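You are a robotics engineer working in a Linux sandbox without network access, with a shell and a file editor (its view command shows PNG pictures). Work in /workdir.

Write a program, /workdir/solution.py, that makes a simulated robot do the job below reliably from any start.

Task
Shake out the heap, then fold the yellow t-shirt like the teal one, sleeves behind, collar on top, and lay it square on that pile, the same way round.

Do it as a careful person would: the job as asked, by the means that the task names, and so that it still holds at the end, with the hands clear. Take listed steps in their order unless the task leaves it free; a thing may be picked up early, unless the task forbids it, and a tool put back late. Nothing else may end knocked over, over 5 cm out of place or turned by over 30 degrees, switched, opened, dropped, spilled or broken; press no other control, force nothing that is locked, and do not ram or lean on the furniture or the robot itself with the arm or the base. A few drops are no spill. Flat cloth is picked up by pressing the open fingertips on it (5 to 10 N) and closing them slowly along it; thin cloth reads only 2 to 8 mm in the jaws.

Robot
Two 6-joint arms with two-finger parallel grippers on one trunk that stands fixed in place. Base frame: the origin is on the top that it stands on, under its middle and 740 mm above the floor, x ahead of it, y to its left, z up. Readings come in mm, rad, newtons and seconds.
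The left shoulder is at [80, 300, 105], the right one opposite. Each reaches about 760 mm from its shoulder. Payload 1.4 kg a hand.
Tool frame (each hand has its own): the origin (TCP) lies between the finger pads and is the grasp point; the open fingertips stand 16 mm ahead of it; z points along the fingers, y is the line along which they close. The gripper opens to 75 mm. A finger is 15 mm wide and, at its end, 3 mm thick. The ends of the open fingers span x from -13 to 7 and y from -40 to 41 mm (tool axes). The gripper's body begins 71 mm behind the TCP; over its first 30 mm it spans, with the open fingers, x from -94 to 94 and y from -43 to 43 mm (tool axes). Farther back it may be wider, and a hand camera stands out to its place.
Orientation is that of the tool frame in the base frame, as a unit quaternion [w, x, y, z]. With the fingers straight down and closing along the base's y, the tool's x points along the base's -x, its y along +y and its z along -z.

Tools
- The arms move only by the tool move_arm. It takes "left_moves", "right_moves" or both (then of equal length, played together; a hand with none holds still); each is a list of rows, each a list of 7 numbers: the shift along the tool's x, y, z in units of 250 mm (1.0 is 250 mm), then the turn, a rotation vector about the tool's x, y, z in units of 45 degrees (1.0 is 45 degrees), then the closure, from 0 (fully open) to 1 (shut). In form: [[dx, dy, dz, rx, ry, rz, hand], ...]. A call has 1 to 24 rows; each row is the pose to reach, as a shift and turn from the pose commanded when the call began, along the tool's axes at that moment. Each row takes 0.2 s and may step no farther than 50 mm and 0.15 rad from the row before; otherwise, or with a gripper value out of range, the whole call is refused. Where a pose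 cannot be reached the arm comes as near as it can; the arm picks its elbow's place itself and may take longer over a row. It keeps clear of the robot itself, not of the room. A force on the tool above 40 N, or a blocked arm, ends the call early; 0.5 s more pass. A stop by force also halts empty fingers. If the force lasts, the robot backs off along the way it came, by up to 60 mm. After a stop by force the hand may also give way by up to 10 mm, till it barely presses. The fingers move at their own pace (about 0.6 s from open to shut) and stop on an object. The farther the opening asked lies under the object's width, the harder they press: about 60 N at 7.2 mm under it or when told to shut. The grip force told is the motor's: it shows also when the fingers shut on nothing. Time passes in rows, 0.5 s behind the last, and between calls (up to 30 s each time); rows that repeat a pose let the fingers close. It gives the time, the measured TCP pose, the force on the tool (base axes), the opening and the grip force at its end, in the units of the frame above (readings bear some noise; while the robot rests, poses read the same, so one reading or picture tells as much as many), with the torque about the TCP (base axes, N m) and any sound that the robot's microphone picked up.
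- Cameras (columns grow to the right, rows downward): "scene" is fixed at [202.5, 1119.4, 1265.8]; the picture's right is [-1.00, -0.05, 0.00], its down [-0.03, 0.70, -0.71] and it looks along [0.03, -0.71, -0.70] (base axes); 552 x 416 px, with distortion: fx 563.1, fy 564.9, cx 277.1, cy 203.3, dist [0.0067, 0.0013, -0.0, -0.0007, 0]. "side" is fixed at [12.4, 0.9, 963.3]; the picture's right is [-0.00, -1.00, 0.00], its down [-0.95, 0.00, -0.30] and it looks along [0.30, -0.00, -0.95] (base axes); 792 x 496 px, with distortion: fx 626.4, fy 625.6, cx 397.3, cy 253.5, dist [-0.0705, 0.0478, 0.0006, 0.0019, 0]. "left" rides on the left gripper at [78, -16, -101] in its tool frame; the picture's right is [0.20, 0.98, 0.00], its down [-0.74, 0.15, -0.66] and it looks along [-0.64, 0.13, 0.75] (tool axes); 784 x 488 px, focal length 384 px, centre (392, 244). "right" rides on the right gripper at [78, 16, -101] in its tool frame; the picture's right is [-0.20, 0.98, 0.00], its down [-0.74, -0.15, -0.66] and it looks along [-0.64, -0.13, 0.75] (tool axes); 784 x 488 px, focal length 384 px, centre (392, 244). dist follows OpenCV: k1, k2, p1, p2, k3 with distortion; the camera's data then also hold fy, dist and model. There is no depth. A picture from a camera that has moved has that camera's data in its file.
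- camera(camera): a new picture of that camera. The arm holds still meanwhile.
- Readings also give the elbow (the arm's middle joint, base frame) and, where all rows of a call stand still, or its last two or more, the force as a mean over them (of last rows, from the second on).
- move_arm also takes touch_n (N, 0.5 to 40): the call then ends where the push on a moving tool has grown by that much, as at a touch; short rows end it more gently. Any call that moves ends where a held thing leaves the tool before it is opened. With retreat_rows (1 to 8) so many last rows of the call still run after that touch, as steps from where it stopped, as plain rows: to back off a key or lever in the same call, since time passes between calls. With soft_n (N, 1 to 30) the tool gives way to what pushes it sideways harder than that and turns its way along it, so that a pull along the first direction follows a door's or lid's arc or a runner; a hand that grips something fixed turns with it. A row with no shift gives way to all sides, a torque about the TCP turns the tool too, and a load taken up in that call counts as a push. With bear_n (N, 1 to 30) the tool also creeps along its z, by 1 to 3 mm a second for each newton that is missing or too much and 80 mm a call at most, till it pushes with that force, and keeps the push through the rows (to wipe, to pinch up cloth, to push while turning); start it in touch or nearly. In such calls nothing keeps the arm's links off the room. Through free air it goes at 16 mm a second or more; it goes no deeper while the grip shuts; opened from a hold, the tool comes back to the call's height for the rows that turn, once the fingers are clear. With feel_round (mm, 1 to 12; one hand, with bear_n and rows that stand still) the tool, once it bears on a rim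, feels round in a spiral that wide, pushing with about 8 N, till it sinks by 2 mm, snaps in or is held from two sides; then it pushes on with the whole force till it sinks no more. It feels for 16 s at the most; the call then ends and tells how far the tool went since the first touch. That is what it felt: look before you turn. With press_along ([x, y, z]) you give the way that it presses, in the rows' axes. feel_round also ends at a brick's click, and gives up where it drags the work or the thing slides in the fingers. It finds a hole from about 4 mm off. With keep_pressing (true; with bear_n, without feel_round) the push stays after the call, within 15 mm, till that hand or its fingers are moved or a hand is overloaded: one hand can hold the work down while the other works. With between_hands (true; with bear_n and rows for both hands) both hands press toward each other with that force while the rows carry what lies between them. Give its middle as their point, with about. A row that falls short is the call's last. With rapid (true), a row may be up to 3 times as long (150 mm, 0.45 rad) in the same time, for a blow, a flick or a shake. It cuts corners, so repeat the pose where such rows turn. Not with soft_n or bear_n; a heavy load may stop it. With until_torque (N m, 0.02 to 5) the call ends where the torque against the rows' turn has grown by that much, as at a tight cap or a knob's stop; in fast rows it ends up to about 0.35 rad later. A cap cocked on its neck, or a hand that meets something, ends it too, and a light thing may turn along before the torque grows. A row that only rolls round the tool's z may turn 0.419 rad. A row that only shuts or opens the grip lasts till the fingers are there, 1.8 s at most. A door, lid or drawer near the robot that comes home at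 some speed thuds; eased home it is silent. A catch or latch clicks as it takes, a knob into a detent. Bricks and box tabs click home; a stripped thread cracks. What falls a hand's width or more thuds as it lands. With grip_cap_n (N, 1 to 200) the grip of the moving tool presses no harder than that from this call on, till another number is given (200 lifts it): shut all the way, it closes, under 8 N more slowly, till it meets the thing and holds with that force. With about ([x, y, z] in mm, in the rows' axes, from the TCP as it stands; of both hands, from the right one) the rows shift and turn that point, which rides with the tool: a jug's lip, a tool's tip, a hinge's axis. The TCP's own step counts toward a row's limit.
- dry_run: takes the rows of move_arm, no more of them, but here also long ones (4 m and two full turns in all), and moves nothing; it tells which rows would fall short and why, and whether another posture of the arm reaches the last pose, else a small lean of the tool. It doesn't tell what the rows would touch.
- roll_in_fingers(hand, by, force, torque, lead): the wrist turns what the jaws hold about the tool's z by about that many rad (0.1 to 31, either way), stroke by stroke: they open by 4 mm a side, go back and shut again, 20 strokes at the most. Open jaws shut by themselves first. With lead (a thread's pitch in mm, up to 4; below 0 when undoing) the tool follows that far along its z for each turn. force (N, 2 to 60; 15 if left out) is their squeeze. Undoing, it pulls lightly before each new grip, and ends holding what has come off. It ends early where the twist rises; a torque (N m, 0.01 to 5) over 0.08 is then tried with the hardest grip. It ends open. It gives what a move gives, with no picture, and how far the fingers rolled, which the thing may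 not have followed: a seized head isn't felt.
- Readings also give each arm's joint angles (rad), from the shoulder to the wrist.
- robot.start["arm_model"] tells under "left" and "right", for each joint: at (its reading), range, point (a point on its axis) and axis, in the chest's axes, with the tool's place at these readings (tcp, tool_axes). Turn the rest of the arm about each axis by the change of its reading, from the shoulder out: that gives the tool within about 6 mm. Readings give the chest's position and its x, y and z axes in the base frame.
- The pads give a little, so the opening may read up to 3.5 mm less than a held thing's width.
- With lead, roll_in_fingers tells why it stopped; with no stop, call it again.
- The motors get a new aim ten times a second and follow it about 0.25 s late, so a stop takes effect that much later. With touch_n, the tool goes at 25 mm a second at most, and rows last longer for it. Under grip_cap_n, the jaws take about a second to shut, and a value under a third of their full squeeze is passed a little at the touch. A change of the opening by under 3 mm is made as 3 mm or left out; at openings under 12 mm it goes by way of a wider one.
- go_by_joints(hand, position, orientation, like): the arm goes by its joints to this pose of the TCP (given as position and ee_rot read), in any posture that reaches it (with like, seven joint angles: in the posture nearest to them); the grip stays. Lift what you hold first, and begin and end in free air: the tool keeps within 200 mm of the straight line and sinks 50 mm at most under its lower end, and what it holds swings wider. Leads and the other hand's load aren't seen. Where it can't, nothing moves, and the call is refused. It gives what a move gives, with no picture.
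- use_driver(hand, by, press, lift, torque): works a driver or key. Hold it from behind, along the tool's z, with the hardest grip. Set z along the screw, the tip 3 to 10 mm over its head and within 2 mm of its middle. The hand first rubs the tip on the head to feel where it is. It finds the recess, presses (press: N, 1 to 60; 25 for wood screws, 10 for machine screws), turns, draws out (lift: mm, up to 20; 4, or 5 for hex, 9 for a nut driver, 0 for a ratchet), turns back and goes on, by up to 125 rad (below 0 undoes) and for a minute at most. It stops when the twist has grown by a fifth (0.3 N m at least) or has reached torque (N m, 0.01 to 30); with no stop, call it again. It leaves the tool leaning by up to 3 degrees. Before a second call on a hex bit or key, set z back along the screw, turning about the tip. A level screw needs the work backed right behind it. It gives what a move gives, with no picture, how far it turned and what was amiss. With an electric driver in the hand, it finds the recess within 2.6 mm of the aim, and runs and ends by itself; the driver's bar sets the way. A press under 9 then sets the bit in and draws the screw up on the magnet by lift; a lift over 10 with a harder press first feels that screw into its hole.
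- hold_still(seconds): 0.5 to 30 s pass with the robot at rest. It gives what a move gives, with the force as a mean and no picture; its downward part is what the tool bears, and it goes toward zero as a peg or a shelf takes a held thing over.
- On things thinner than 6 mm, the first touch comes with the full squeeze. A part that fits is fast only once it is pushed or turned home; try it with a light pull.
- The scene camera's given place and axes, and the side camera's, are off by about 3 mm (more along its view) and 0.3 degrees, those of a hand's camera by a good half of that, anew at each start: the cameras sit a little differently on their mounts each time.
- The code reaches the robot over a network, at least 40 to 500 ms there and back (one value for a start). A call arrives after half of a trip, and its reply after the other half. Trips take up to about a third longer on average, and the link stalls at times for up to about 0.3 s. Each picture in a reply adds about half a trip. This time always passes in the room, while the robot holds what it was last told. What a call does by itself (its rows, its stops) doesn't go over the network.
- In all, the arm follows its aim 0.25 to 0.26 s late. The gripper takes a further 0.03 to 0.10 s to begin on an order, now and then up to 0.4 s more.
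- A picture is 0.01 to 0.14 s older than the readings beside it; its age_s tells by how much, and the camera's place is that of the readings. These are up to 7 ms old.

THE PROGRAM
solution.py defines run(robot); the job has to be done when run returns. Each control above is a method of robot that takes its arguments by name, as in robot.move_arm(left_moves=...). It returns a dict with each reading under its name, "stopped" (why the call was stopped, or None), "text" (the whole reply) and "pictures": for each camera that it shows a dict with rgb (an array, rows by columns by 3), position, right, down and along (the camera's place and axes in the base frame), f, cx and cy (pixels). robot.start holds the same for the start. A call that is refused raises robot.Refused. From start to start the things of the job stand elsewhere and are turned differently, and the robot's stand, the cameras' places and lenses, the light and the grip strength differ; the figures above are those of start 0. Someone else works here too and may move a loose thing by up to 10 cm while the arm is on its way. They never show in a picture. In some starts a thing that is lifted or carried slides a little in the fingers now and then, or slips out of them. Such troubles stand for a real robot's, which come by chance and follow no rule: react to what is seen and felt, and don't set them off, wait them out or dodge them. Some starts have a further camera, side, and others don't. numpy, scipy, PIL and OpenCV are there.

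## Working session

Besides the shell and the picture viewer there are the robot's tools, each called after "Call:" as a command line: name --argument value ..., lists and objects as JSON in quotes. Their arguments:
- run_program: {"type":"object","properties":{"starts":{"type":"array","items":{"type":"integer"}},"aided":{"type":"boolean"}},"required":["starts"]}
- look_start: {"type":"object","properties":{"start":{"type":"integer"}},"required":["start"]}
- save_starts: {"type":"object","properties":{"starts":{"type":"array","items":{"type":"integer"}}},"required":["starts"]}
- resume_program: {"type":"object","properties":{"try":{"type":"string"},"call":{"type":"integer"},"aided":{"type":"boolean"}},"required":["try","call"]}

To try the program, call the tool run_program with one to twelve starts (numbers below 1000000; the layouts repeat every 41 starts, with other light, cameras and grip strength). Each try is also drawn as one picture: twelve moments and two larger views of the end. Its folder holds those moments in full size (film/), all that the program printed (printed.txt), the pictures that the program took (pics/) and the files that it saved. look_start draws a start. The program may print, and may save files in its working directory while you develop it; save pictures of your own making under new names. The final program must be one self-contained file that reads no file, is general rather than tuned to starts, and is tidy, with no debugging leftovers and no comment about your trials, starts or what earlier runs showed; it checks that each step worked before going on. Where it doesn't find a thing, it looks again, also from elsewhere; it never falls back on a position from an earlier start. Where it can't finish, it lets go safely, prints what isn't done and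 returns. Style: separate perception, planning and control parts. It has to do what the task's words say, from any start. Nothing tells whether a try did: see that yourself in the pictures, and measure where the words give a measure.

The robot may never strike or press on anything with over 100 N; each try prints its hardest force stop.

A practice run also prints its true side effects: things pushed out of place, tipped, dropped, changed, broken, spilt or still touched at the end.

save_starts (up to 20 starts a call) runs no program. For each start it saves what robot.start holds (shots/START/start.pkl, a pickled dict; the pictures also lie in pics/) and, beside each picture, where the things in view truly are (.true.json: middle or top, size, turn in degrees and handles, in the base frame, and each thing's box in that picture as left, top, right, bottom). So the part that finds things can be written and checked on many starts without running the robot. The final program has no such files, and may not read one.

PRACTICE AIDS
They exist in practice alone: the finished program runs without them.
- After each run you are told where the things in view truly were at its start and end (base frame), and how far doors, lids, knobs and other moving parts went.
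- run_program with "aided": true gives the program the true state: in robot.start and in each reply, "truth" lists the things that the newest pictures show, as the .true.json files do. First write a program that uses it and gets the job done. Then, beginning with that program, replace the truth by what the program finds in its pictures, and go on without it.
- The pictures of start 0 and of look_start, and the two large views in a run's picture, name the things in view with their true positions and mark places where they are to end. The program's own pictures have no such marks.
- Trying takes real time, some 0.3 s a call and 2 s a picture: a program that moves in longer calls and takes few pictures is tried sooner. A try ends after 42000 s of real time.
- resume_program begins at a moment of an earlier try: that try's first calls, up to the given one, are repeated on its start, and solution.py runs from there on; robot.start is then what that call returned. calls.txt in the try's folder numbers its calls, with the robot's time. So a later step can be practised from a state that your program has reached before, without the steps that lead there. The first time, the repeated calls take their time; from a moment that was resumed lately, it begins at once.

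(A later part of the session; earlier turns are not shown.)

```bash
cd /workdir && cat src/30_plans.py
```

```text
# ----------------------------------------------------------------------------------------------
# Planning: what the hands do with the cloth
# ----------------------------------------------------------------------------------------------

@dataclass
class Plan:
    """Pinch with jaws that open by `bite`, follow the path, and draw off by the shifts in `away`.

    While the jaws close, the hands move into the cloth by `draw`; half the bite keeps the inner finger still.
    """

    name: str
    grasps: dict
    path: list
    away: dict
    bite: float = 44.0
    draw: float = 0.0
    least_gap: float = 1.0
    hover: float = 120.0
    approach: list = field(default_factory=list)
    retreat: list = field(default_factory=list)


def arc(start, end, part, end_height, rise):
    """A point on the bow along which the fingertips fold an edge over."""
    angle, way = np.pi * part, np.subtract(end, start)
    height = 10.0 + part * (end_height - 10.0) + rise * np.linalg.norm(way) / 2 * np.sin(angle)
    return at_height(start + way * (1 - np.cos(angle)) / 2, height)


def on_table(pose):
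    """A grasp's pose has its TCP at the height of the surface."""
    return replace(pose, position=at_height(pose.position, 0.0))


class Spreading:
    """Plans that take the shirt from any state toward lying flat, face down, its collar away from the robot."""

    HEM_PLACE = np.array([138.0, -8.0])

    def __init__(self, arms):
        self.arms = arms

    def drag(self, cloth, corner):
        """Lift the shirt by one corner so that it drops open, and draw it out toward the left."""
        inward = cloth.inward(corner)
        point = corner + 15.0 * inward
        hand = "right" if point[1] < 40 else "left"
        start, end = {"right": ((450.0, -340.0), (320.0, 120.0)), "left": ((330.0, -250.0), (320.0, 120.0))}[hand]
        arm, turn = self.arms[hand], wrap(-2 * heading(left_of(inward))) / 2
        grasp = arm.grasp(point, inward, [(end, turn)])
        if grasp is None:
            return None

        def at(place, height, part):
            place = at_height(place, height)
            return Waypoint({hand: arm.stance(place, grasp.yaw + part * (grasp.ideal_yaw + turn - grasp.yaw))})

        along = np.subtract(end, start)
        path = [at((point + start) / 2, 250, 0), at(start, 490, 0.2), at(start + 0.12 * along, 380, 0.3),
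                at(start + 0.7 * along, 90, 0.8), at(end, 28, 1)]
        return Plan("drag", {hand: grasp}, path, {hand: 28.0 * unit(along)}, bite=38.0)

    def take_off(self, cloth, pile):
        """Lift the shirt off the pile, high enough to trail nowhere, and put it down on the free side of the table."""
        arm = self.arms["left"]
        depth = Map.read(ndimage.distance_transform_edt(cloth.mask), cloth.points) * Map.CELL
        beyond = pile.distances(cloth.points)
        merit = np.minimum(depth, 40.0) - 100.0 * (np.abs(beyond) < 35.0) - 0.05 * np.linalg.norm(cloth.points - cloth.points.mean(0), axis=1)
        best = np.argmax(merit)
        point = cloth.points[best]
        grasp = arm.grasp(point, direction(arm.bearing(point) + np.pi / 2), floor=PILE_HEIGHT * (beyond[best] < 0))
        if grasp is None:
            return None
        places = [at_height(point, 150.0), (390.0, 200.0, 420.0), (350.0, -150.0, 400.0), (330.0, -170.0, 70.0)]
        path = [Waypoint({"left": arm.stance(place, arm.bearing(place))}) for place in places]
        return Plan("take off", {"left": grasp}, path, {"left": (0.0, 0.0)}, bite=50.0)

    def by_ends(self, cloth, ends):
        """Shake the shirt by two ends, such as the sleeves."""
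        left, right = sorted(ends, key=lambda point: -point[1])
        width = min(np.linalg.norm(left - right) - 38.0, 435.0)
        inward = {"left": cloth.inward(left), "right": cloth.inward(right)}
        return self._hang("ends", {"left": left, "right": right}, inward, width, 350.0, (192.0, -38.0), shake=True)

    def by_hem(self, cloth, placing):
        """Hang the shirt by the corners of its hem."""
        corners, inward = {}, {}
        for hand, side in zip(HANDS, sorted((1, -1), key=lambda side: -side * placing.across[1])):
            inward[hand] = unit(placing.up - side * placing.across)
            corners[hand] = cloth.outermost(placing.at(Cut.HEM_CORNER, side), -inward[hand], 30.0)
        return self._hang("hem", corners, inward, 296.0, Cut.LENGTH, self.HEM_PLACE + [24.0, 0.0], shake=False)

    def _hang(self, name, corners, inward, width, length, end, shake):
        """Lift the shirt taut between the hands, take it out over the table's edge and draw it back to `end`."""
        points = {hand: corners[hand] + 14.0 * inward[hand] for hand in HANDS}
        between = points["left"] - points["right"]
        if unit(between)[1] < 0.4:
            return None
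        turns_over = (inward["left"] + inward["right"]) @ left_of(between) > 0
        grasps, yaws = {}, {}
        for hand, side in SIDE.items():
            slant = wrap(2 * (heading(inward[hand]) + np.pi / 2 - heading(between))) / 2
            line, y = heading(between) + slant, end[1] + side * width / 2
            turns = np.pi / 2 - line + np.array([0.0, -slant if turns_over else slant])
            later = [((450.0, y), turns[0]), ((end[0], y), turns[1])]
            grasps[hand] = self.arms[hand].grasp(points[hand], inward[hand], later)
            if grasps[hand] is None:
                return None
            yaws[hand] = grasps[hand].ideal_yaw + turns

        def at(x, z, part=0.0, apart=width, level=False, **pace):
            poses = {}
            for hand, side in SIDE.items():
                arm, place = self.arms[hand], np.array([x, end[1] + side * apart / 2, z])
                poses[hand] = arm.stance(place, np.dot((1 - part, part), yaws[hand]), least_lean=88.0 * level)
            return Waypoint(poses, **pace)

        top, first_x = length + 35.0, np.clip((points["left"][0] + points["right"][0]) / 2 - 80.0, 300.0, 400.0)
        path = [at(first_x, 260, apart=min(width, np.linalg.norm(between)) - 10), at(420, top, level=True)]
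        if shake:
            path += [at(420 + x, top + z, level=True, rows=1, rapid=True)
                     for x, z in ((50, -60), (-50, 20), (50, -60), (-50, 20), (0, 0))]
        beyond = TABLE_END + 45.0
        path += [at(beyond, top - 30), at(beyond, 170), at(480, 80, 0.3), at(300, 45, 0.7), at(end[0], 26, 1)]
        away = {hand: (0.0, side * 24.0) if shake else (-20.0, side * 16.0) for hand, side in SIDE.items()}
        return Plan(name, grasps, path, away, bite=42.0)


class Folding:
    """Plans that fold the flat shirt, which lies face down with its collar away from the robot."""

    SHOULDER_FOLD, HEM_FOLD, HEM_SHORT = 90.0, 83.0, 62.0
    FETCH_PLACE = np.array([185.0, -50.0])

    def __init__(self, arms):
        self.arms = arms

    @staticmethod
    def _mirrored(placing, side, point, fold_line, slack):
        """Where a point of the cloth comes to lie when that side is folded in."""
        outward = side * placing.across
        return point - (2 * ((point - placing.origin) @ outward - fold_line) - slack) * outward

    def side(self, cloth, placing, side):
        """Two plans that fold one side in, or none.

        The other side's arm reaches over to the hem's corner and lifts it out of the way of this side's arm,
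        which takes the sleeve. Then both turn the edge over together.
        """
        own, other = HANDS[::side]
        corner, corner_at = self._corner(other, cloth, placing, side)
        sleeve, sleeve_at = self._sleeve(own, cloth, placing, side)
        if sleeve is None:
            return []
        away = -30.0 * side * placing.across
        waiting = Pose(np.array([200.0, -side * 50.0, 130.0]), tool_axes(side * deg(20), deg(15), side * deg(70)), 0.5)
        beside = self.arms[own].stance(at_height(sleeve.pose.position[:2] - 3 * away, 130.0), 0.0, 0.5)
        path = [Waypoint({other: corner_at(max(part, 0.3)), own: sleeve_at(part)}) for part in np.linspace(0.1, 1, 10)]
        return [Plan("corner", {other: corner}, [Waypoint({other: corner_at(part)}) for part in (0.15, 0.3)], {}, 40.0, 20.0,
                     hover=70.0, approach=[Waypoint({other: waiting}, swing=True)]),
                Plan("sleeve", {own: sleeve}, path, {own: away, other: away}, 46.0, 23.0, hover=70.0,
                     approach=[Waypoint({own: beside}, swing=True)], retreat=[Waypoint({other: waiting, own: beside})])]

    def _corner(self, hand, cloth, placing, side):
        """The grasp across the side seam at the hem, and the poses of its fold, in which the hand tips over."""
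        outward = side * placing.across
        corner = cloth.outermost(placing.at(Cut.HEM_CORNER, side), outward - placing.up, 30.0)
        start = cloth.edge(corner + 22.0 * placing.up, -outward) - 26.0 * outward
        end = self._mirrored(placing, side, start, self.HEM_FOLD, 14.0)

        def leaning(tips, lean):
            return Pose.of_tips(tips, tool_axes(heading(placing.up), deg(lean), heading(outward)))

        def at(part):
            return leaning(arc(start, end, part, 19.0, 0.8), np.interp(part, (0.0, 0.3, 1.0), (0.0, 26.0, 40.0)))

        pose = self.arms[hand].first_reached(leaning(at_height(start + 20.0 * outward, 8.0), lean) for lean in range(-8, 12))
        return Grasp(on_table(pose), -outward), at

    def _sleeve(self, hand, cloth, placing, side):
        """The grasp at the sleeve's top edge, and the poses of its fold, in which the hand turns with that edge."""
        arm, inward, turn = self.arms[hand], direction(heading(placing.up) - side * deg(125)), side * deg(65)
        start = self._sleeve_edge(cloth, placing, side) + 36.0 * inward
        end = self._mirrored(placing, side, start, self.SHOULDER_FOLD, 16.0)
        grasp = arm.grasp(start - 23.0 * inward, inward, [(end, turn)], deg(8))
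        return grasp, lambda part: arm.stance(arc(start, end, part, 18.0, 0.8) + [0, 0, TIP_AHEAD], grasp.yaw + part * turn)

    @staticmethod
    def _sleeve_edge(cloth, placing, side):
        """A point of the top edge, as far out as the sleeve lies spread."""
        shoulder, cuff = placing.at(Cut.SHOULDER, side), placing.at(Cut.CUFF_TOP, side)
        along = unit(cuff - shoulder)
        inward = side * left_of(along)
        reach = next((d for d in (75.0, 60.0, 45.0, 30.0) if cloth.covers(shoulder + (d + 8) * along + 14 * inward)[0]), 0)
        return cloth.edge(shoulder + reach * along, inward)

    def half(self, cloth, strip):
        """Fold the hem up to the shoulders, holding it taut by both ends."""
        starts, plan = edge_plan("half", self.arms, cloth, strip, 34.0, 1.0)
        span = (starts["left"] - starts["right"]) @ strip.across + 8.0

        def at(hand, part):
            end = strip.at(Cut.LENGTH - strip.length / 2 - self.HEM_SHORT, SIDE[hand] * span / 2)
            place = arc(starts[hand], end, part, 28.0, 0.7)
            place[:2] += strip.across * ((end - place[:2]) @ strip.across) * min(4 * part, 1.0)
            return self.arms[hand].abreast(SIDE[hand], place, strip.up)

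        path = [Waypoint({hand: at(hand, part) for hand in HANDS}) for part in np.linspace(0.0, 1.0, 15)[1:]]
        return replace(plan, path=path, away={hand: 34.0 * strip.up for hand in HANDS},
                       retreat=[apart(self.arms, strip, strip.length / 2 - 80.0)])

    def fetch(self, packet):
        """Draw the folded shirt by its closed end off the table's edge and out of the pile's way."""
        arm, bite, tab = self.arms["right"], 46.0, 30.0
        start = packet.at(tab - packet.length / 2)
        grasp = arm.grasp(start - bite / 2 * packet.up, packet.up, tilt=deg(12))
        if grasp is None:
            return None
        end, yaw = self.FETCH_PLACE + tab * AHEAD, grasp.ideal_yaw - heading(packet.up)
        path = [Waypoint({"right": arm.stance(at_height(place, height), yaw)}, step=30.0)
                for place, height in ((end + 80.0 * AHEAD, 32.0), (end, 26.0))]
        return Plan("fetch", {"right": grasp}, path, {"right": -30.0 * AHEAD}, bite, bite / 2, least_gap=2.0, hover=80.0)


def apart(arms, box, along):
    """Both hands abreast and well apart, above a place on a box's middle line."""
    return Waypoint({hand: arms[hand].abreast(side, at_height(box.at(along, side * 115.0), 115.0), box.up, grip=0.5)
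                     for hand, side in SIDE.items()}, swing=True)


def edge_plan(name, arms, cloth, box, tab, least_gap):
    """The beginning of a plan that takes a box's near edge by both ends; gives also the points that are held."""
    bite, starts, grasps = tab + 13.0, {}, {}
    for hand, side in SIDE.items():
        near = cloth.edge(box.at(-box.length / 2, side * (box.width / 2 - 30.0)), box.up)
        rim = cloth.edge(near + 24.0 * box.up + side * 30.0 * box.across, -side * box.across)
        starts[hand] = rim + (tab - 24.0) * box.up - side * 18.0 * box.across
        pose = arms[hand].abreast(side, at_height(starts[hand] - bite / 2 * box.up, 0.0), box.up)
        grasps[hand] = Grasp(on_table(pose), box.up)
    return starts, Plan(name, grasps, [], {}, bite, bite / 2, least_gap, 80.0, [apart(arms, box, 60.0 - box.length / 2)])


class Stacking:
    """The moves that lift the folded shirt by its closed end and lay it on the pile, turned face up."""

    TAB, DRAG = 34.0, 12.0

    def __init__(self, arms, cloth, packet):
        self.arms, self.packet, self.length = arms, packet, packet.length - self.TAB
        starts, self.plan = edge_plan("lay", arms, cloth, packet, self.TAB, 2.0)
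        self.across = {hand: (starts[hand] - packet.middle) @ packet.across + 3.0 * SIDE[hand] for hand in HANDS}
        self.clear = PILE_HEIGHT + self.length + 28.0

    def _held(self, middle, up, height, gap=0.0, **pace):
        places = {hand: at_height(middle + self.across[hand] * left_of(up), height) for hand in HANDS}
        return Waypoint({hand: self.arms[hand].abreast(SIDE[hand], places[hand], up, grip_for(gap)) for hand in HANDS},
                        **pace)

    def _over(self, aim, along, height, **pace):
        """The hands so far beyond where the collar is to lie, and so high above the pile."""
        return self._held(aim.at(self.packet.length / 2 - along), -aim.up, PILE_HEIGHT + height, **pace)

    def _slope(self, aim):
        return [self._over(aim, along * self.length, height * self.length, step=20.0)
                for along, height in ((0.0, 0.95), (0.2, 0.8), (0.6, 0.45), (0.85, 0.22), (1.0, 0.13))]

    def lay(self, aim):
        """Lift the packet till it hangs free, carry it to the pile and lower it."""
        packet = self.packet
        path = [self._held(packet.at(self.TAB - packet.length / 2 + along), packet.up, height, step=30.0)
                for along, height in ((15.0, 60.0), (60.0, 0.8 * self.length), (60.0, self.clear))]
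        return replace(self.plan, path=path + self.lower(aim))

    def lower(self, aim):
        """The collar comes down just short of its place and is drawn there, so that all lies taut."""
        hanging = self._over(aim, -self.DRAG, self.clear - PILE_HEIGHT, step=30.0)
        return [hanging, replace(hanging, rows=4)] + self._slope(aim)

    def lift(self, aim):
        """Take the packet up again the way it was lowered."""
        return self._slope(aim)[-2:0:-1] + [self._over(aim, 0.2 * self.length, self.clear - PILE_HEIGHT, step=30.0)]

    def release(self, aim):
        """Open, and stroke the held end outward so that it falls flat."""
        return [self._over(aim, self.length + along, height, gap=gap, rows=rows)
                for along, height, gap, rows in ((4, 25, 20, 2), (12, 30, 28, 1), (54, 30, 28, 4), (58, 90, 28, 3))]

    @staticmethod
    def corrected(aim, seen, pile):
        """The aim that brings a packet onto the pile, if the last aim has put it where it is seen."""
        turn = np.clip(wrap(heading(pile.up) - heading(seen.up)), -deg(10), deg(10))
        shift = np.clip(pile.middle - seen.middle, -25.0, 25.0)
        return replace(aim, middle=aim.middle + shift, up=direction(heading(aim.up) + turn))


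@dataclass
class Stroke:
    """A hand feels for a surface at the pose `touch`, goes its way, and should leave the pile at `place`.

    A stroke that glides has to keep its height above that surface; any other presses on it.
    """

    hand: str
    touch: Pose
    way: list
    place: Box
    glides: bool = False


class Shifting:
    """Strokes of open fingertips that bring the pile within both hands' reach, and back again.
"""

    WIDEST_SLANT, TIGHTEST_BEND, GYRATION = deg(28), 140.0, 80.0
    LAG, YIELD, BETWEEN_ARMS = 12.0, 0.7, 240.0

    def __init__(self, arms):
        self.arms = arms

    @staticmethod
    def working_place(pile):
        """The nearest place where both hands can lay a shirt on the pile."""
        return replace(pile, middle=np.array([400.0, 160.0]), up=-AHEAD)

    def draw(self, pile, goal):
        """Press on the middle of the pile and take it along, in short steps so that its shirts stay together.

        The pile turns only while it slides, so a short way begins backward. The soft arm trails its command,
        so the stroke goes a little too far and comes back before the hand lifts.
        """
        arm = self.arms["left"]
        way, turn = goal.middle - pile.middle, np.clip(wrap(heading(goal.up) - heading(pile.up)) / self.YIELD, -0.8, 0.8)
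        length = np.linalg.norm(way)
        back = max(120.0 * abs(turn) - length / 2, 0.0)

        def at(distance, part, depth=2.0):
            place = pile.middle + distance * unit(way)
            yaw = arm.bearing((pile.middle + goal.middle) / 2) + (part - 0.5) * turn
            return Pose(at_height(place, PILE_HEIGHT + TIP_AHEAD - depth * arm.pressing_depth(place)), tool_axes(yaw))

        lag = self.LAG * (1 + 1.5 * max(unit(way) @ direction(arm.bearing(goal.middle)), 0.0))
        stops = [*np.arange(0.0, -back, -20.0), *np.arange(-back, length + lag, 20.0), length + lag, length]
        steps = [Waypoint({"left": at(stop, part)}, rows=rows)
                 for stop, part in zip(stops, np.linspace(0.0, 1.0, len(stops))) for rows in (1, 3)]
        return Stroke("left", at(0, 0, 0.0), steps + [Waypoint({"left": at(length, 1, -1.0)}, rows=3)], goal)

    def push(self, pile, goal):
        """Push low against the bottom shirt, from the right or from ahead, so that what lies on top isn't touched.

        The pile goes much as a cart does. Between the arms it is kept square, as they couldn't push it otherwise.
        A long way is gone straight, and the turn is left for its last stretch. None if no push brings it on.
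        """
        way = goal.middle - pile.middle
        straight = wrap(heading(left_of(way)) - heading(goal.up))
        end_heading = heading(goal.up) + np.clip(straight, -deg(8), deg(8))
        if pile.middle[1] < self.BETWEEN_ARMS:
            bearing = min(heading(way), deg(118))
            way = min(self.BETWEEN_ARMS + 45.0 - pile.middle[1], way[1]) * direction(bearing)
            end_heading = heading(-AHEAD) + (bearing - heading(LEFTWARD)) / 3
        elif np.linalg.norm(way) > 135:
            way -= 85.0 * unit(unit(way) + direction(end_heading - np.pi / 2))
            way, end_heading = unit(way) * min(np.linalg.norm(way), 120.0), heading(left_of(way))
        onward = -pile.across * np.clip(way @ -pile.across, 0.0, 45.0)
        return self._arc(pile, way, end_heading) or self._arc(pile, onward, heading(pile.up))

    def _arc(self, pile, way, end_heading):
        """A push on the face that suits the way best, of those that a hand can reach."""
        most = np.linalg.norm(way) / self.TIGHTEST_BEND
        turn = np.clip(wrap(end_heading - heading(pile.up)), -most, most)
        faces = (-pile.across, pile.width / 2, 44.0), (pile.up, pile.length / 2, 34.0)
        for face in sorted(faces, key=lambda face: -face[0] @ direction(heading(way) - turn / 2)):
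            places, touches = self._course(pile, way, turn, *face)
            runs = [(hand, self._run(self.arms[hand], touches, sign)) for hand, sign in product(HANDS, (-1, 1))]
            hand, poses = max(runs, key=lambda run: len(run[1]))
            if len(poses) > 3:
                off = poses[-1].moved(at_height(-28.0 * touches[len(poses) - 1][1], 0.0))
                steps = [Waypoint({hand: pose.moved([0, 0, 5.0])}, step=22.0) for pose in poses[1:] + [off]]
                return Stroke(hand, poses[0], steps, places[len(poses) - 1], glides=True)
        return None

    def _course(self, pile, way, turn, inward, depth, room):
        """The pile's places during a push on one face, and for each where the fingertips touch and how they face."""
        slant = wrap(heading(way) - heading(inward) - turn / 2) / self.YIELD
        slant, depth = np.clip(slant, -self.WIDEST_SLANT, self.WIDEST_SLANT), depth - 0.7 * self.LAG
        length = way @ direction(heading(inward) + self.YIELD * slant + turn / 2)
        if length < 12:
            return [], []
        aside = np.clip(-(self.GYRATION ** 2 * turn / length + depth * np.sin(slant)) / np.cos(slant), -room, room)
        places = [pile, pile]
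        touches = [(pile.middle - (depth + before) * inward + aside * left_of(inward), inward) for before in (46.0, 26.0)]
        for part in np.linspace(0.0, 1.0, 2 + int(length / 30.0)):
            facing = direction(heading(inward) + part * turn)
            middle = pile.middle + part * length * direction(heading(inward) + slant + part * turn / 2)
            places.append(replace(pile, middle=middle, up=direction(heading(pile.up) + part * turn)))
            touches.append((middle - depth * facing + aside * left_of(facing), facing))
        return places, touches

    @staticmethod
    def _run(arm, touches, sign):
        """Leaning poses whose fingertips touch there side by side, as far as the arm gets with that side ahead."""
        def pushing(touch, facing, lean):
            axes = tool_axes(heading(sign * facing), lean, heading(facing))
            ahead = TIP_AHEAD * np.sin(lean) + 8.0 * np.cos(lean)
            return Pose(at_height(touch - ahead * facing, fingertip_drop(axes, FULL_GAP)), axes)

        leans = deg([32, 38, 26, 44, 20])
        return list(takewhile(arm.reaches, (arm.first_reached(pushing(*touch, lean) for lean in leans) for touch in touches)))
```

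```bash
cd /workdir && cat src/40_control.py src/50_job.py
```

```text
# ----------------------------------------------------------------------------------------------
# Control: moves
# ----------------------------------------------------------------------------------------------

class Line:
    """A move of the TCP, straight or swinging round the arm's foot; the tool turns as the joints would take it."""

    def __init__(self, arm, start, goal, swing=False):
        self.arm, self.start, self.swing = arm, start, swing
        self.first, reached, _ = arm.nearest(start)
        self.last, self.goal, _ = arm.nearest(goal)
        self.offset = turn_between(reached.axes, start.axes)
        self.length = np.linalg.norm(self.goal.position - start.position)
        self.turn = np.linalg.norm(turn_between(start.axes, self.goal.axes))

    def at(self, part):
        if part >= 1:
            return self.goal
        ends, weights = (self.start.position, self.goal.position), (1 - part, part)
        position = np.dot(weights, ends)
        if self.swing:
            distance = np.dot(weights, [self.arm.distance(end) for end in ends])
            position[:2] = self.arm.foot + distance * direction(np.dot(weights, [self.arm.bearing(end) for end in ends]))
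        joints = np.dot(weights, (self.first, self.last))
        wanted = Pose(position, self.arm.forward(joints)[1], np.dot(weights, (self.start.grip, self.goal.grip)))
        pose = self.arm.nearest(wanted, joints)[1]
        return replace(pose, axes=turned(pose.axes, (1 - part) * self.offset))


class Body:
    """Both arms: keeps the commanded poses and turns paths in the base frame into rows."""

    ROWS_A_CALL = 24

    def __init__(self, robot):
        self.robot = robot
        self.reading = robot.start
        chest = np.array(robot.start["chest position"])
        self.arms = {hand: Arm(robot.start["arm_model"][hand], chest) for hand in HANDS}
        self.pose, self.exact = {}, {}
        for hand in HANDS:
            self._take_measured_pose(hand)

    def gap(self, hand):
        return self.reading[hand + "_finger_gap"]

    def position(self, hand):
        return np.array(self.reading[hand + "_position"], float)

    def squeezes(self, hand):
        return self.reading[hand + "_finger_force"] > 8

    def holds(self, hand):
        return self.pose[hand].grip == SHUT and self.gap(hand) > 0.6

    def picture(self, camera):
        return self.robot.camera(camera=camera)["pictures"][camera]

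    def _take_measured_pose(self, hand):
        w, x, y, z = self.reading[hand + "_ee_rot"]
        grip = SHUT if self.squeezes(hand) else grip_for(self.gap(hand))
        self.pose[hand] = Pose(self.position(hand), Rotation.from_quat([x, y, z, w]).as_matrix(), grip)
        self.exact[hand] = False

    def jump(self, hand, pose):
        """Go through free air by the joints; this also makes the commanded pose known exactly."""
        joints, pose, _ = self.arms[hand].nearest(pose)
        x, y, z, w = Rotation.from_matrix(pose.axes).as_quat()
        self.reading = self.robot.go_by_joints(
            hand=hand, position=pose.position.tolist(), orientation=[w, x, y, z],
            like=np.insert(joints, 2, 0.0).tolist())
        if self.reading["stopped"]:
            self._take_measured_pose(hand)
        else:
            self.pose[hand], self.exact[hand] = replace(pose, grip=self.pose[hand].grip), True

    def move(self, waypoints):
        """Go through the waypoints. Returns False if the move ended early."""
        for rapid, group in groupby(waypoints, key=lambda waypoint: waypoint.rapid):
            rows = self._rows(list(group), rapid)
            while rows:
                count = self._rows_in_call(rows)
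                if not self._play(rows[:count], rapid):
                    return False
                rows = rows[count:]
        return True

    def _rows(self, waypoints, rapid):
        hands = [hand for hand in HANDS if any(hand in waypoint.poses for waypoint in waypoints)]
        longest, widest = (148.0, 0.42) if rapid else (49.0, 0.14)
        rows, now = [], dict(self.pose)
        for waypoint in waypoints:
            lines = {h: Line(self.arms[h], now[h], waypoint.poses.get(h, now[h]), waypoint.swing) for h in hands}
            length = max(line.length for line in lines.values())
            count = int(np.ceil(max(waypoint.rows or length / waypoint.step, length / longest,
                                    max(line.turn for line in lines.values()) / widest, 1)))
            while True:
                part = [{h: line.at((k + 1) / count) for h, line in lines.items()} for k in range(count)]
                excess = max(max(np.linalg.norm(turn_between(a[h].axes, b[h].axes)) / widest,
                                 np.linalg.norm(a[h].position - b[h].position) / longest)
                             for a, b in zip([now] + part, part) for h in hands)
                if excess <= 1:
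                    break
                if count > 100:
                    raise GiveUp("an arm finds no smooth way to its next place")
                count = max(count + 1, int(count * min(excess, 2.0)))
            rows += part
            now.update(part[-1])
        return rows

    def _rows_in_call(self, rows):
        """A call takes a limited number of rows, and well under half a turn in all."""
        for count, row in enumerate(rows[:self.ROWS_A_CALL]):
            if any(np.linalg.norm(turn_between(self.pose[h].axes, pose.axes)) > 2.0 for h, pose in row.items()):
                return count
        return self.ROWS_A_CALL

    def _moves(self, rows):
        moves = {}
        for hand in rows[0]:
            start = self.pose[hand]
            moves[hand + "_moves"] = [
                np.r_[start.axes.T @ (row[hand].position - start.position) / 250.0,
                      start.axes.T @ turn_between(start.axes, row[hand].axes) / (np.pi / 4),
                      np.clip(row[hand].grip, OPEN, SHUT)].tolist() for row in rows]
        return moves

    def _play(self, rows, rapid):
        self.reading = self.robot.move_arm(**self._moves(rows), **({"rapid": True} if rapid else {}))
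        if self.reading["stopped"] or "out of reach" in self.reading["text"]:
            for hand in rows[0]:
                self._take_measured_pose(hand)
            return False
        self.pose.update(rows[-1])
        return all(np.linalg.norm(self.position(hand) - pose.position) < 50 for hand, pose in rows[-1].items())


# ----------------------------------------------------------------------------------------------
# Control: handling cloth
# ----------------------------------------------------------------------------------------------

class Hands:
    """Carries out plans: goes there, pinches, follows the path and lets go."""

    def __init__(self, body):
        self.body = body
        self.lifts = dict.fromkeys(HANDS, 0.0)

    def _resting(self, hand):
        pose = Pose(np.array([190.0, SIDE[hand] * 540.0, 230.0]), tool_axes(SIDE[hand] * deg(62), deg(30)))
        return replace(pose, grip=self.body.pose[hand].grip)

    def park(self):
        """Take both arms out of the view onto the middle of the table."""
        poses = {hand: self._resting(hand) for hand in HANDS}
        self.body.move([Waypoint(poses, swing=True)])
        for hand in HANDS:
            if not self.body.exact[hand]:
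                self.body.jump(hand, poses[hand])

    def uncover_pile(self):
        """Swing the left arm over the middle of the table, out of the view onto the pile."""
        pose = Pose(np.array([215.0, -110.0, 200.0]), tool_axes(deg(-69), deg(35)), self.body.pose["left"].grip)
        self.body.move([Waypoint({"right": self._resting("right")}, swing=True), Waypoint({"left": pose}, swing=True)])

    def survey(self, hand, places):
        """Pictures of a hand's own camera from above these places."""
        arm, pictures = self.body.arms[hand], []
        for place in places:
            pose = arm.stance(at_height(place, 165.0), arm.bearing(place), OPEN)
            self.body.move([Waypoint({hand: pose}, swing=True), Waypoint({hand: pose}, rows=2)])
            pictures.append(self.body.picture(hand))
        return pictures

    def hover(self, plan):
        """Bring the open hands above their grasps."""
        grip = grip_for(plan.bite)
        way = [replace(w, poses={h: replace(pose, grip=grip) for h, pose in w.poses.items()}) for w in plan.approach]
        above = {h: replace(grasp.pose.moved([0, 0, plan.hover]), grip=grip) for h, grasp in plan.grasps.items()}
        return self.body.move(way + [Waypoint(above, swing=not way)])

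    def feel(self, poses):
        """Lower the fingertips till they press on a surface, and note how much higher than planned it reads."""
        depths = {h: -5.0 - self.body.arms[h].pressing_depth(pose.position) for h, pose in poses.items()}
        if not self.body.move([Waypoint(poses, rows=3).raised(dict.fromkeys(poses, 24.0)),
                               Waypoint(poses, rows=5).raised(depths)]):
            return False
        self.lifts.update({h: min(self.body.position(h)[2] - pose.position[2], 15.0) for h, pose in poses.items()})
        return True

    def pinch(self, plan):
        """Pinch the cloth; a hand that gets too little of it tries again, harder and farther in."""
        empty = list(plan.grasps)
        for attempt in range(3):
            touch, way = self._pinch_way(plan, empty, attempt)
            if not (self.feel(touch) and self.move(way)):
                return False
            empty = [hand for hand in plan.grasps if self.body.gap(hand) < plan.least_gap]
            if not empty:
                return True
        return False

    def _pinch_way(self, plan, hands, attempt):
        """Where the open fingertips touch, and how they press on the cloth, close slowly and lift a little."""
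        def at(closed, drawn, height=0.0, press=1.0 + 0.3 * attempt):
            gap, poses = plan.bite * (1 - closed), {}
            for hand in hands:
                pose, inward = plan.grasps[hand].pose, plan.grasps[hand].inward
                depth = press * self.body.arms[hand].pressing_depth(pose.position) - height
                shift = at_height((7.0 * attempt + drawn * plan.draw) * inward, fingertip_drop(pose.axes, gap) - depth)
                poses[hand] = replace(pose.moved(shift), grip=grip_for(gap))
            return poses

        way = [at(0, 0.15, -2), at(0.3, 0.45), at(0.6, 0.8, -2), at(1, 1), at(1, 1), at(1, 1, 3), at(1, 1, 7), at(1, 1, 25)]
        return at(0, 0, press=0.0), [Waypoint(poses) for poses in way]

    def move(self, way):
        """Go along a way whose heights count from the surface that was last felt."""
        return self.body.move([waypoint.raised(self.lifts) for waypoint in way])

    def follow(self, path):
        """Go along a path; tells whether its hands still hold the cloth at the end."""
        return self.move(path) and all(self.body.holds(hand) for hand in path[-1].poses)

    def stroke(self, stroke):
        """Feel for the surface, go the stroke's way and rise."""
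        hand = stroke.hand
        if (self.body.move([Waypoint({hand: stroke.touch.moved([0, 0, 115 if stroke.glides else 80])}, swing=True)])
                and self.feel({hand: stroke.touch})):
            (self._glide if stroke.glides else self.move)(stroke.way)
        self.body.move([Waypoint({hand: self.body.pose[hand].moved([0, 0, 115 if stroke.glides else 70])})])

    def _glide(self, way):
        """What the soft arm is too high or too low at one waypoint is made up for at the next."""
        (hand,), extra = way[0].poses, 0.0
        for waypoint in way:
            if not self.move([waypoint.raised({hand: extra})]):
                return
            miss = waypoint.poses[hand].position[2] + self.lifts[hand] - self.body.position(hand)[2]
            extra = np.clip(extra + 0.7 * miss, -10.0, 10.0)

    def put_back(self, grasps):
        """Take what is still held back to where it lay, and let go."""
        held = {h: replace(grasp.pose.moved([0, 0, 40]), grip=SHUT) for h, grasp in grasps.items() if self.body.holds(h)}
        self.rise([hand for hand in grasps if hand not in held])
        if held:
            self.body.move([Waypoint(held)])
            self.let_go({hand: -24.0 * grasps[hand].inward for hand in held})

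    def let_go(self, away):
        """Open a little and draw the fingers off the cloth, each hand by its shift; then open and rise."""
        def at(part, height, rows, extra=0.0):
            return Waypoint({h: replace(start[h].moved(at_height(part * np.asarray(shift), height)),
                                        grip=grip_for(gaps[h] + extra)) for h, shift in away.items()}, rows=rows)

        start, gaps = dict(self.body.pose), {h: self.body.gap(h) + 13.0 for h in away}
        if not self.body.move([at(0.1, 0, 1), at(0.2, 0, 1), at(1, 4, 3), at(1, 30, 1, 8), at(1, 75, 1, 16)]):
            self.rise(away)

    def rise(self, hands):
        """Open and go straight up."""
        for height in (4.0, 70.0) if hands else ():
            self.body.move([Waypoint({h: replace(self.body.pose[h].moved([0, 0, height]), grip=grip_for(45.0))
                                      for h in hands}, rows=3)])


# ----------------------------------------------------------------------------------------------
# The job
# ----------------------------------------------------------------------------------------------

class Job:
    """Looks, chooses the next plan, has it carried out and checks what came of it."""

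    ATTEMPTS, TRIES, SPREADING_STEPS, STROKES = 4, 3, 16, 9
    TEAL_HEIGHT, LAID_HEIGHT = PILE_HEIGHT - 6.0, PILE_HEIGHT + 16.0
    HELD_SHORT = 22.0
    TEAL_TOP = is_teal, TEAL_HEIGHT, Cut.FOLDED

    def __init__(self, robot):
        self.body = Body(robot)
        self.hands = Hands(self.body)
        self.spreading, self.folding = Spreading(self.body.arms), Folding(self.body.arms)
        self.shifting = Shifting(self.body.arms)
        self.cameras = [camera for camera in ("side", "scene") if camera in robot.start["pictures"]]
        self.pile = self.home = None
        self.pile_top = self.TEAL_TOP
        self.left_to_do = "the yellow t-shirt is not shaken out"

    def do(self):
        for attempt in range(self.ATTEMPTS):
            if self.home is not None:
                self.clear_pile()
            self.spread()
            if self.fold() and self.stack():
                self.left_to_do = "the pile is not back in its place"
                if not self.return_pile():
                    raise GiveUp("it can't be pushed there")
                return
        raise GiveUp("the attempts are used up")

    def wind_up(self):
        """Let go of everything and leave the pile where it belongs."""
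        self.hands.rise(HANDS)
        if self.home is not None:
            self.return_pile()
        self.hands.park()

    # Looking

    def look(self, height=4.0):
        """The yellow shirt on the table."""
        self.hands.park()
        for camera in self.cameras * 2:
            cloth = Cloth([self.body.picture(camera)], is_yellow, height)
            if cloth.found:
                return cloth
        raise GiveUp("the yellow t-shirt is nowhere in view")

    def look_left(self, colour, height):
        """The left arm hides some of the pile's side wherever it is, so two pictures are put together."""
        self.hands.uncover_pile()
        first = self.body.picture(self.cameras[0])
        self.hands.park()
        return Cloth([first, self.body.picture(self.cameras[0])], colour, height)

    def find_pile(self, up=None):
        """The pile's rectangle, by the shirt that lies on top; None if too little of that shows."""
        colour, height, outline = self.pile_top
        return self.look_left(colour, height).folded_box(up, outline)

    def search_pile(self):
        """Roughly where the pile is, as the left hand's camera shows it."""
        pictures = self.hands.survey("left", [(340.0, 400.0), (280.0, 520.0), (200.0, 440.0)])
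        teal = Cloth(pictures, is_teal, self.TEAL_HEIGHT)
        if not teal.found:
            raise GiveUp("the pile is nowhere in view")
        return Box(teal.points.mean(0), -AHEAD, Cut.FOLDED_LENGTH, Cut.FOLDED_WIDTH)

    # Carrying out a plan

    def perform(self, cloth, *plans):
        """Carry out plans that hold the cloth together, unless it has been moved; tells whether all went well."""
        grasps = {}
        for plan in plans:
            grasps.update(plan.grasps)
            if not (self.hands.hover(plan) and not cloth.has_moved(self.body.picture(self.cameras[0]))
                    and self.hands.pinch(plan) and self.hands.follow(plan.path)):
                self.hands.put_back(grasps)
                return False
        if plan.away:
            self.hands.let_go(plan.away)
        return self.body.move(plan.retreat)

    def persist(self, planner, height):
        """Look, plan and act till it has gone well; False if it doesn't, or if the cloth isn't fit for the step."""
        for _ in range(self.TRIES):
            cloth = self.look(height)
            plans = planner(cloth)
            if not plans or None in plans:
                return False
            if self.perform(cloth, *plans):
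                return True
        return False

    # Shaking out

    def spread(self):
        """Shake the shirt out till it lies ready for folding."""
        self.left_to_do, history = "the yellow t-shirt is not shaken out", []
        for _ in range(self.SPREADING_STEPS):
            cloth = self.look()
            placing = cloth.matcher.fit(Cut.BODY)
            if self.lies_ready(cloth, placing):
                return
            plan = next((plan for plan in self.spreading_plans(cloth, placing, history) if plan is not None), None)
            if plan is None:
                raise GiveUp("the shirt lies out of reach")
            self.perform(cloth, plan)
            history.append(plan.name)
        raise GiveUp("the shirt doesn't come to lie flat")

    @staticmethod
    def lies_ready(cloth, placing):
        offset = placing.origin - Spreading.HEM_PLACE
        return (placing.score > 0.8 and not cloth.shows_print() and abs(heading(placing.up)) < deg(10)
                and -20 < offset[0] < 25 and abs(offset[1]) < 28)

    def spreading_plans(self, cloth, body, history):
        """The plans that may bring the shirt on, the most promising first."""
        hem, top = cloth.matcher.fit(Cut.HEM), cloth.matcher.fit(Cut.TOP)
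        known = body if body.score > 0.8 else top if top.score > 0.72 else None
        sleeves = []
        if known is not None:
            for side in (-1, 1) if cloth.shows_print() else (1, -1):
                outward = unit(known.at(Cut.CUFF_TOP, side) - known.at((380.0, 0.0)))
                sleeves.append(cloth.outermost(known.at((320.0, 235.0), side), outward))
            if sleeves[0][1] < sleeves[1][1] - 100:
                yield self.spreading.drag(cloth, sleeves[0])
        if hem.score > 0.85 and cloth.shows_hem(hem) and history[-3:].count("hem") < 3:
            yield self.spreading.by_hem(cloth, hem)
        if history[-3:].count("ends") < 3:
            ends = sleeves or cloth.ends()
            if np.linalg.norm(ends[0] - ends[1]) > 370:
                yield self.spreading.by_ends(cloth, ends)
        corners = cloth.corners()
        for corner in np.roll(corners, -(history[-1:] == ["drag"]), axis=0):
            yield self.spreading.drag(cloth, corner)

    # Folding

    def fold(self):
        """Fold both sides in and the hem up, and draw the packet aside; tells whether it has come out neat."""
        self.left_to_do = "the yellow t-shirt is not folded"
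        steps = (self.left_side, 4.0), (self.right_side, 4.0), (self.hem_up, 8.0), (self.aside, 12.0)
        return all(self.persist(*step) for step in steps) and self.packet(self.look(20.0)) is not None

    def left_side(self, cloth):
        placing = cloth.matcher.fit(Cut.BODY)
        return self.lies_ready(cloth, placing) and self.folding.side(cloth, placing, 1)

    def right_side(self, cloth):
        placing = cloth.matcher.fit(Cut.RIGHT_SIDE, up=AHEAD)
        return placing.score > 0.7 and self.folding.side(cloth, placing, -1)

    def hem_up(self, cloth):
        strip = cloth.box(AHEAD)
        return strip.measures(410.0, 185.0, 40.0) and [self.folding.half(cloth, strip)]

    def aside(self, cloth):
        packet = cloth.box(AHEAD)
        return packet.measures(205.0, 185.0, 40.0) and [self.folding.fetch(packet)]

    @staticmethod
    def packet(cloth):
        """The box of the folded shirt, or None if it isn't neat."""
        box = cloth.box(AHEAD)
        return box if box.measures(229.0, 185.0, 35.0) else None

    # Stacking

    def stack(self):
        """Draw the pile within reach and lay the folded shirt on it; tells whether it lies there neatly."""
        self.left_to_do = "the yellow t-shirt is folded but not on the pile"
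        self.fetch_pile()
        for _ in range(self.TRIES):
            cloth = self.look(20.0)
            packet = self.packet(cloth)
            if packet is None or cloth.shows_print() or self.lay(cloth, packet):
                break
        self.left_to_do = "the yellow t-shirt doesn't lie neatly on the pile"
        laid = self.look_left(is_yellow, self.LAID_HEIGHT)
        if not laid.found or self.pile.distances(laid.points.mean(0)) > 0:
            return False
        self.pile_top = is_yellow, self.LAID_HEIGHT, laid.outline_on(self.pile)
        return laid.shows_print() and max(laid.strays_from(self.pile)) < 24

    def lay(self, cloth, packet):
        """Lay the packet on the pile and look before letting go; if it lies badly, lift it and aim better."""
        stacking, aim = Stacking(self.body.arms, cloth, packet), self.pile
        if not self.perform(cloth, stacking.lay(aim)):
            return False
        for _ in range(self.TRIES):
            seen = Cloth([self.body.picture(self.cameras[0])], is_yellow, self.LAID_HEIGHT).box(self.pile.up)
            seen = replace(seen, middle=seen.at(-self.HELD_SHORT / 2))
            if seen.is_near(self.pile, 10.0, deg(5)):
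                break
            way, aim = stacking.lift(aim), stacking.corrected(aim, seen, self.pile)
            if not self.hands.follow(way + stacking.lower(aim)):
                self.hands.rise(HANDS)
                return False
        return self.hands.move(stacking.release(aim))

    def fetch_pile(self):
        """Draw the pile to where both hands reach it, and note where it stood."""
        self.pile = self.home = self.find_pile()
        if self.home is None:
            self.home = self.search_pile()
            stroke = self.shifting.draw(self.home, self.shifting.working_place(self.home))
            self.hands.stroke(stroke)
            self.pile, seen = stroke.place, self.find_pile()
            if seen is None:
                raise GiveUp("the pile can't be made out")
            self.pile, self.home = seen, replace(seen, middle=seen.middle + self.home.middle - self.pile.middle)
        self.shift_pile(self.shifting.draw, self.shifting.working_place(self.home))

    def shift_pile(self, planner, goal, angle=10.0):
        """Stroke the pile toward the goal for as long as it follows, looking each time where it has got to."""
        for _ in range(self.STROKES):
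            before = self.pile
            stroke = None if before.is_near(goal, 20.0, deg(angle)) else planner(before, goal)
            if stroke is None:
                return
            self.hands.stroke(stroke)
            self.pile = self.find_pile(unit(before.up + stroke.place.up)) or stroke.place
            if self.pile.is_near(before, 4.0, deg(2)):
                return

    def return_pile(self):
        """Push the pile back to where it stood; tells whether it is there."""
        self.shift_pile(self.shifting.push, self.home, 18.0)
        return self.pile.is_near(self.home, 42.0, deg(25))

    def clear_pile(self):
        """Take a badly laid shirt off the pile, and put the pile back to make room."""
        for _ in range(3):
            cloth = self.look_left(is_yellow, PILE_HEIGHT)
            if not cloth.found or self.pile.distances(cloth.points).min() > 0:
                break
            plan = self.spreading.take_off(cloth, self.pile)
            if plan is not None:
                self.perform(cloth, plan)
        self.pile_top = self.TEAL_TOP
        self.pile = self.find_pile(self.pile.up) or self.pile
        self.shift_pile(self.shifting.draw, self.home)
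        self.home = None


def run(robot):
    job = Job(robot)
    try:
        job.do()
        print("The yellow t-shirt lies folded on the pile.")
    except (GiveUp, robot.Refused) as reason:
        print(f"Not done: {job.left_to_do} ({reason}).")
        with suppress(GiveUp, robot.Refused):
            job.wind_up()
```

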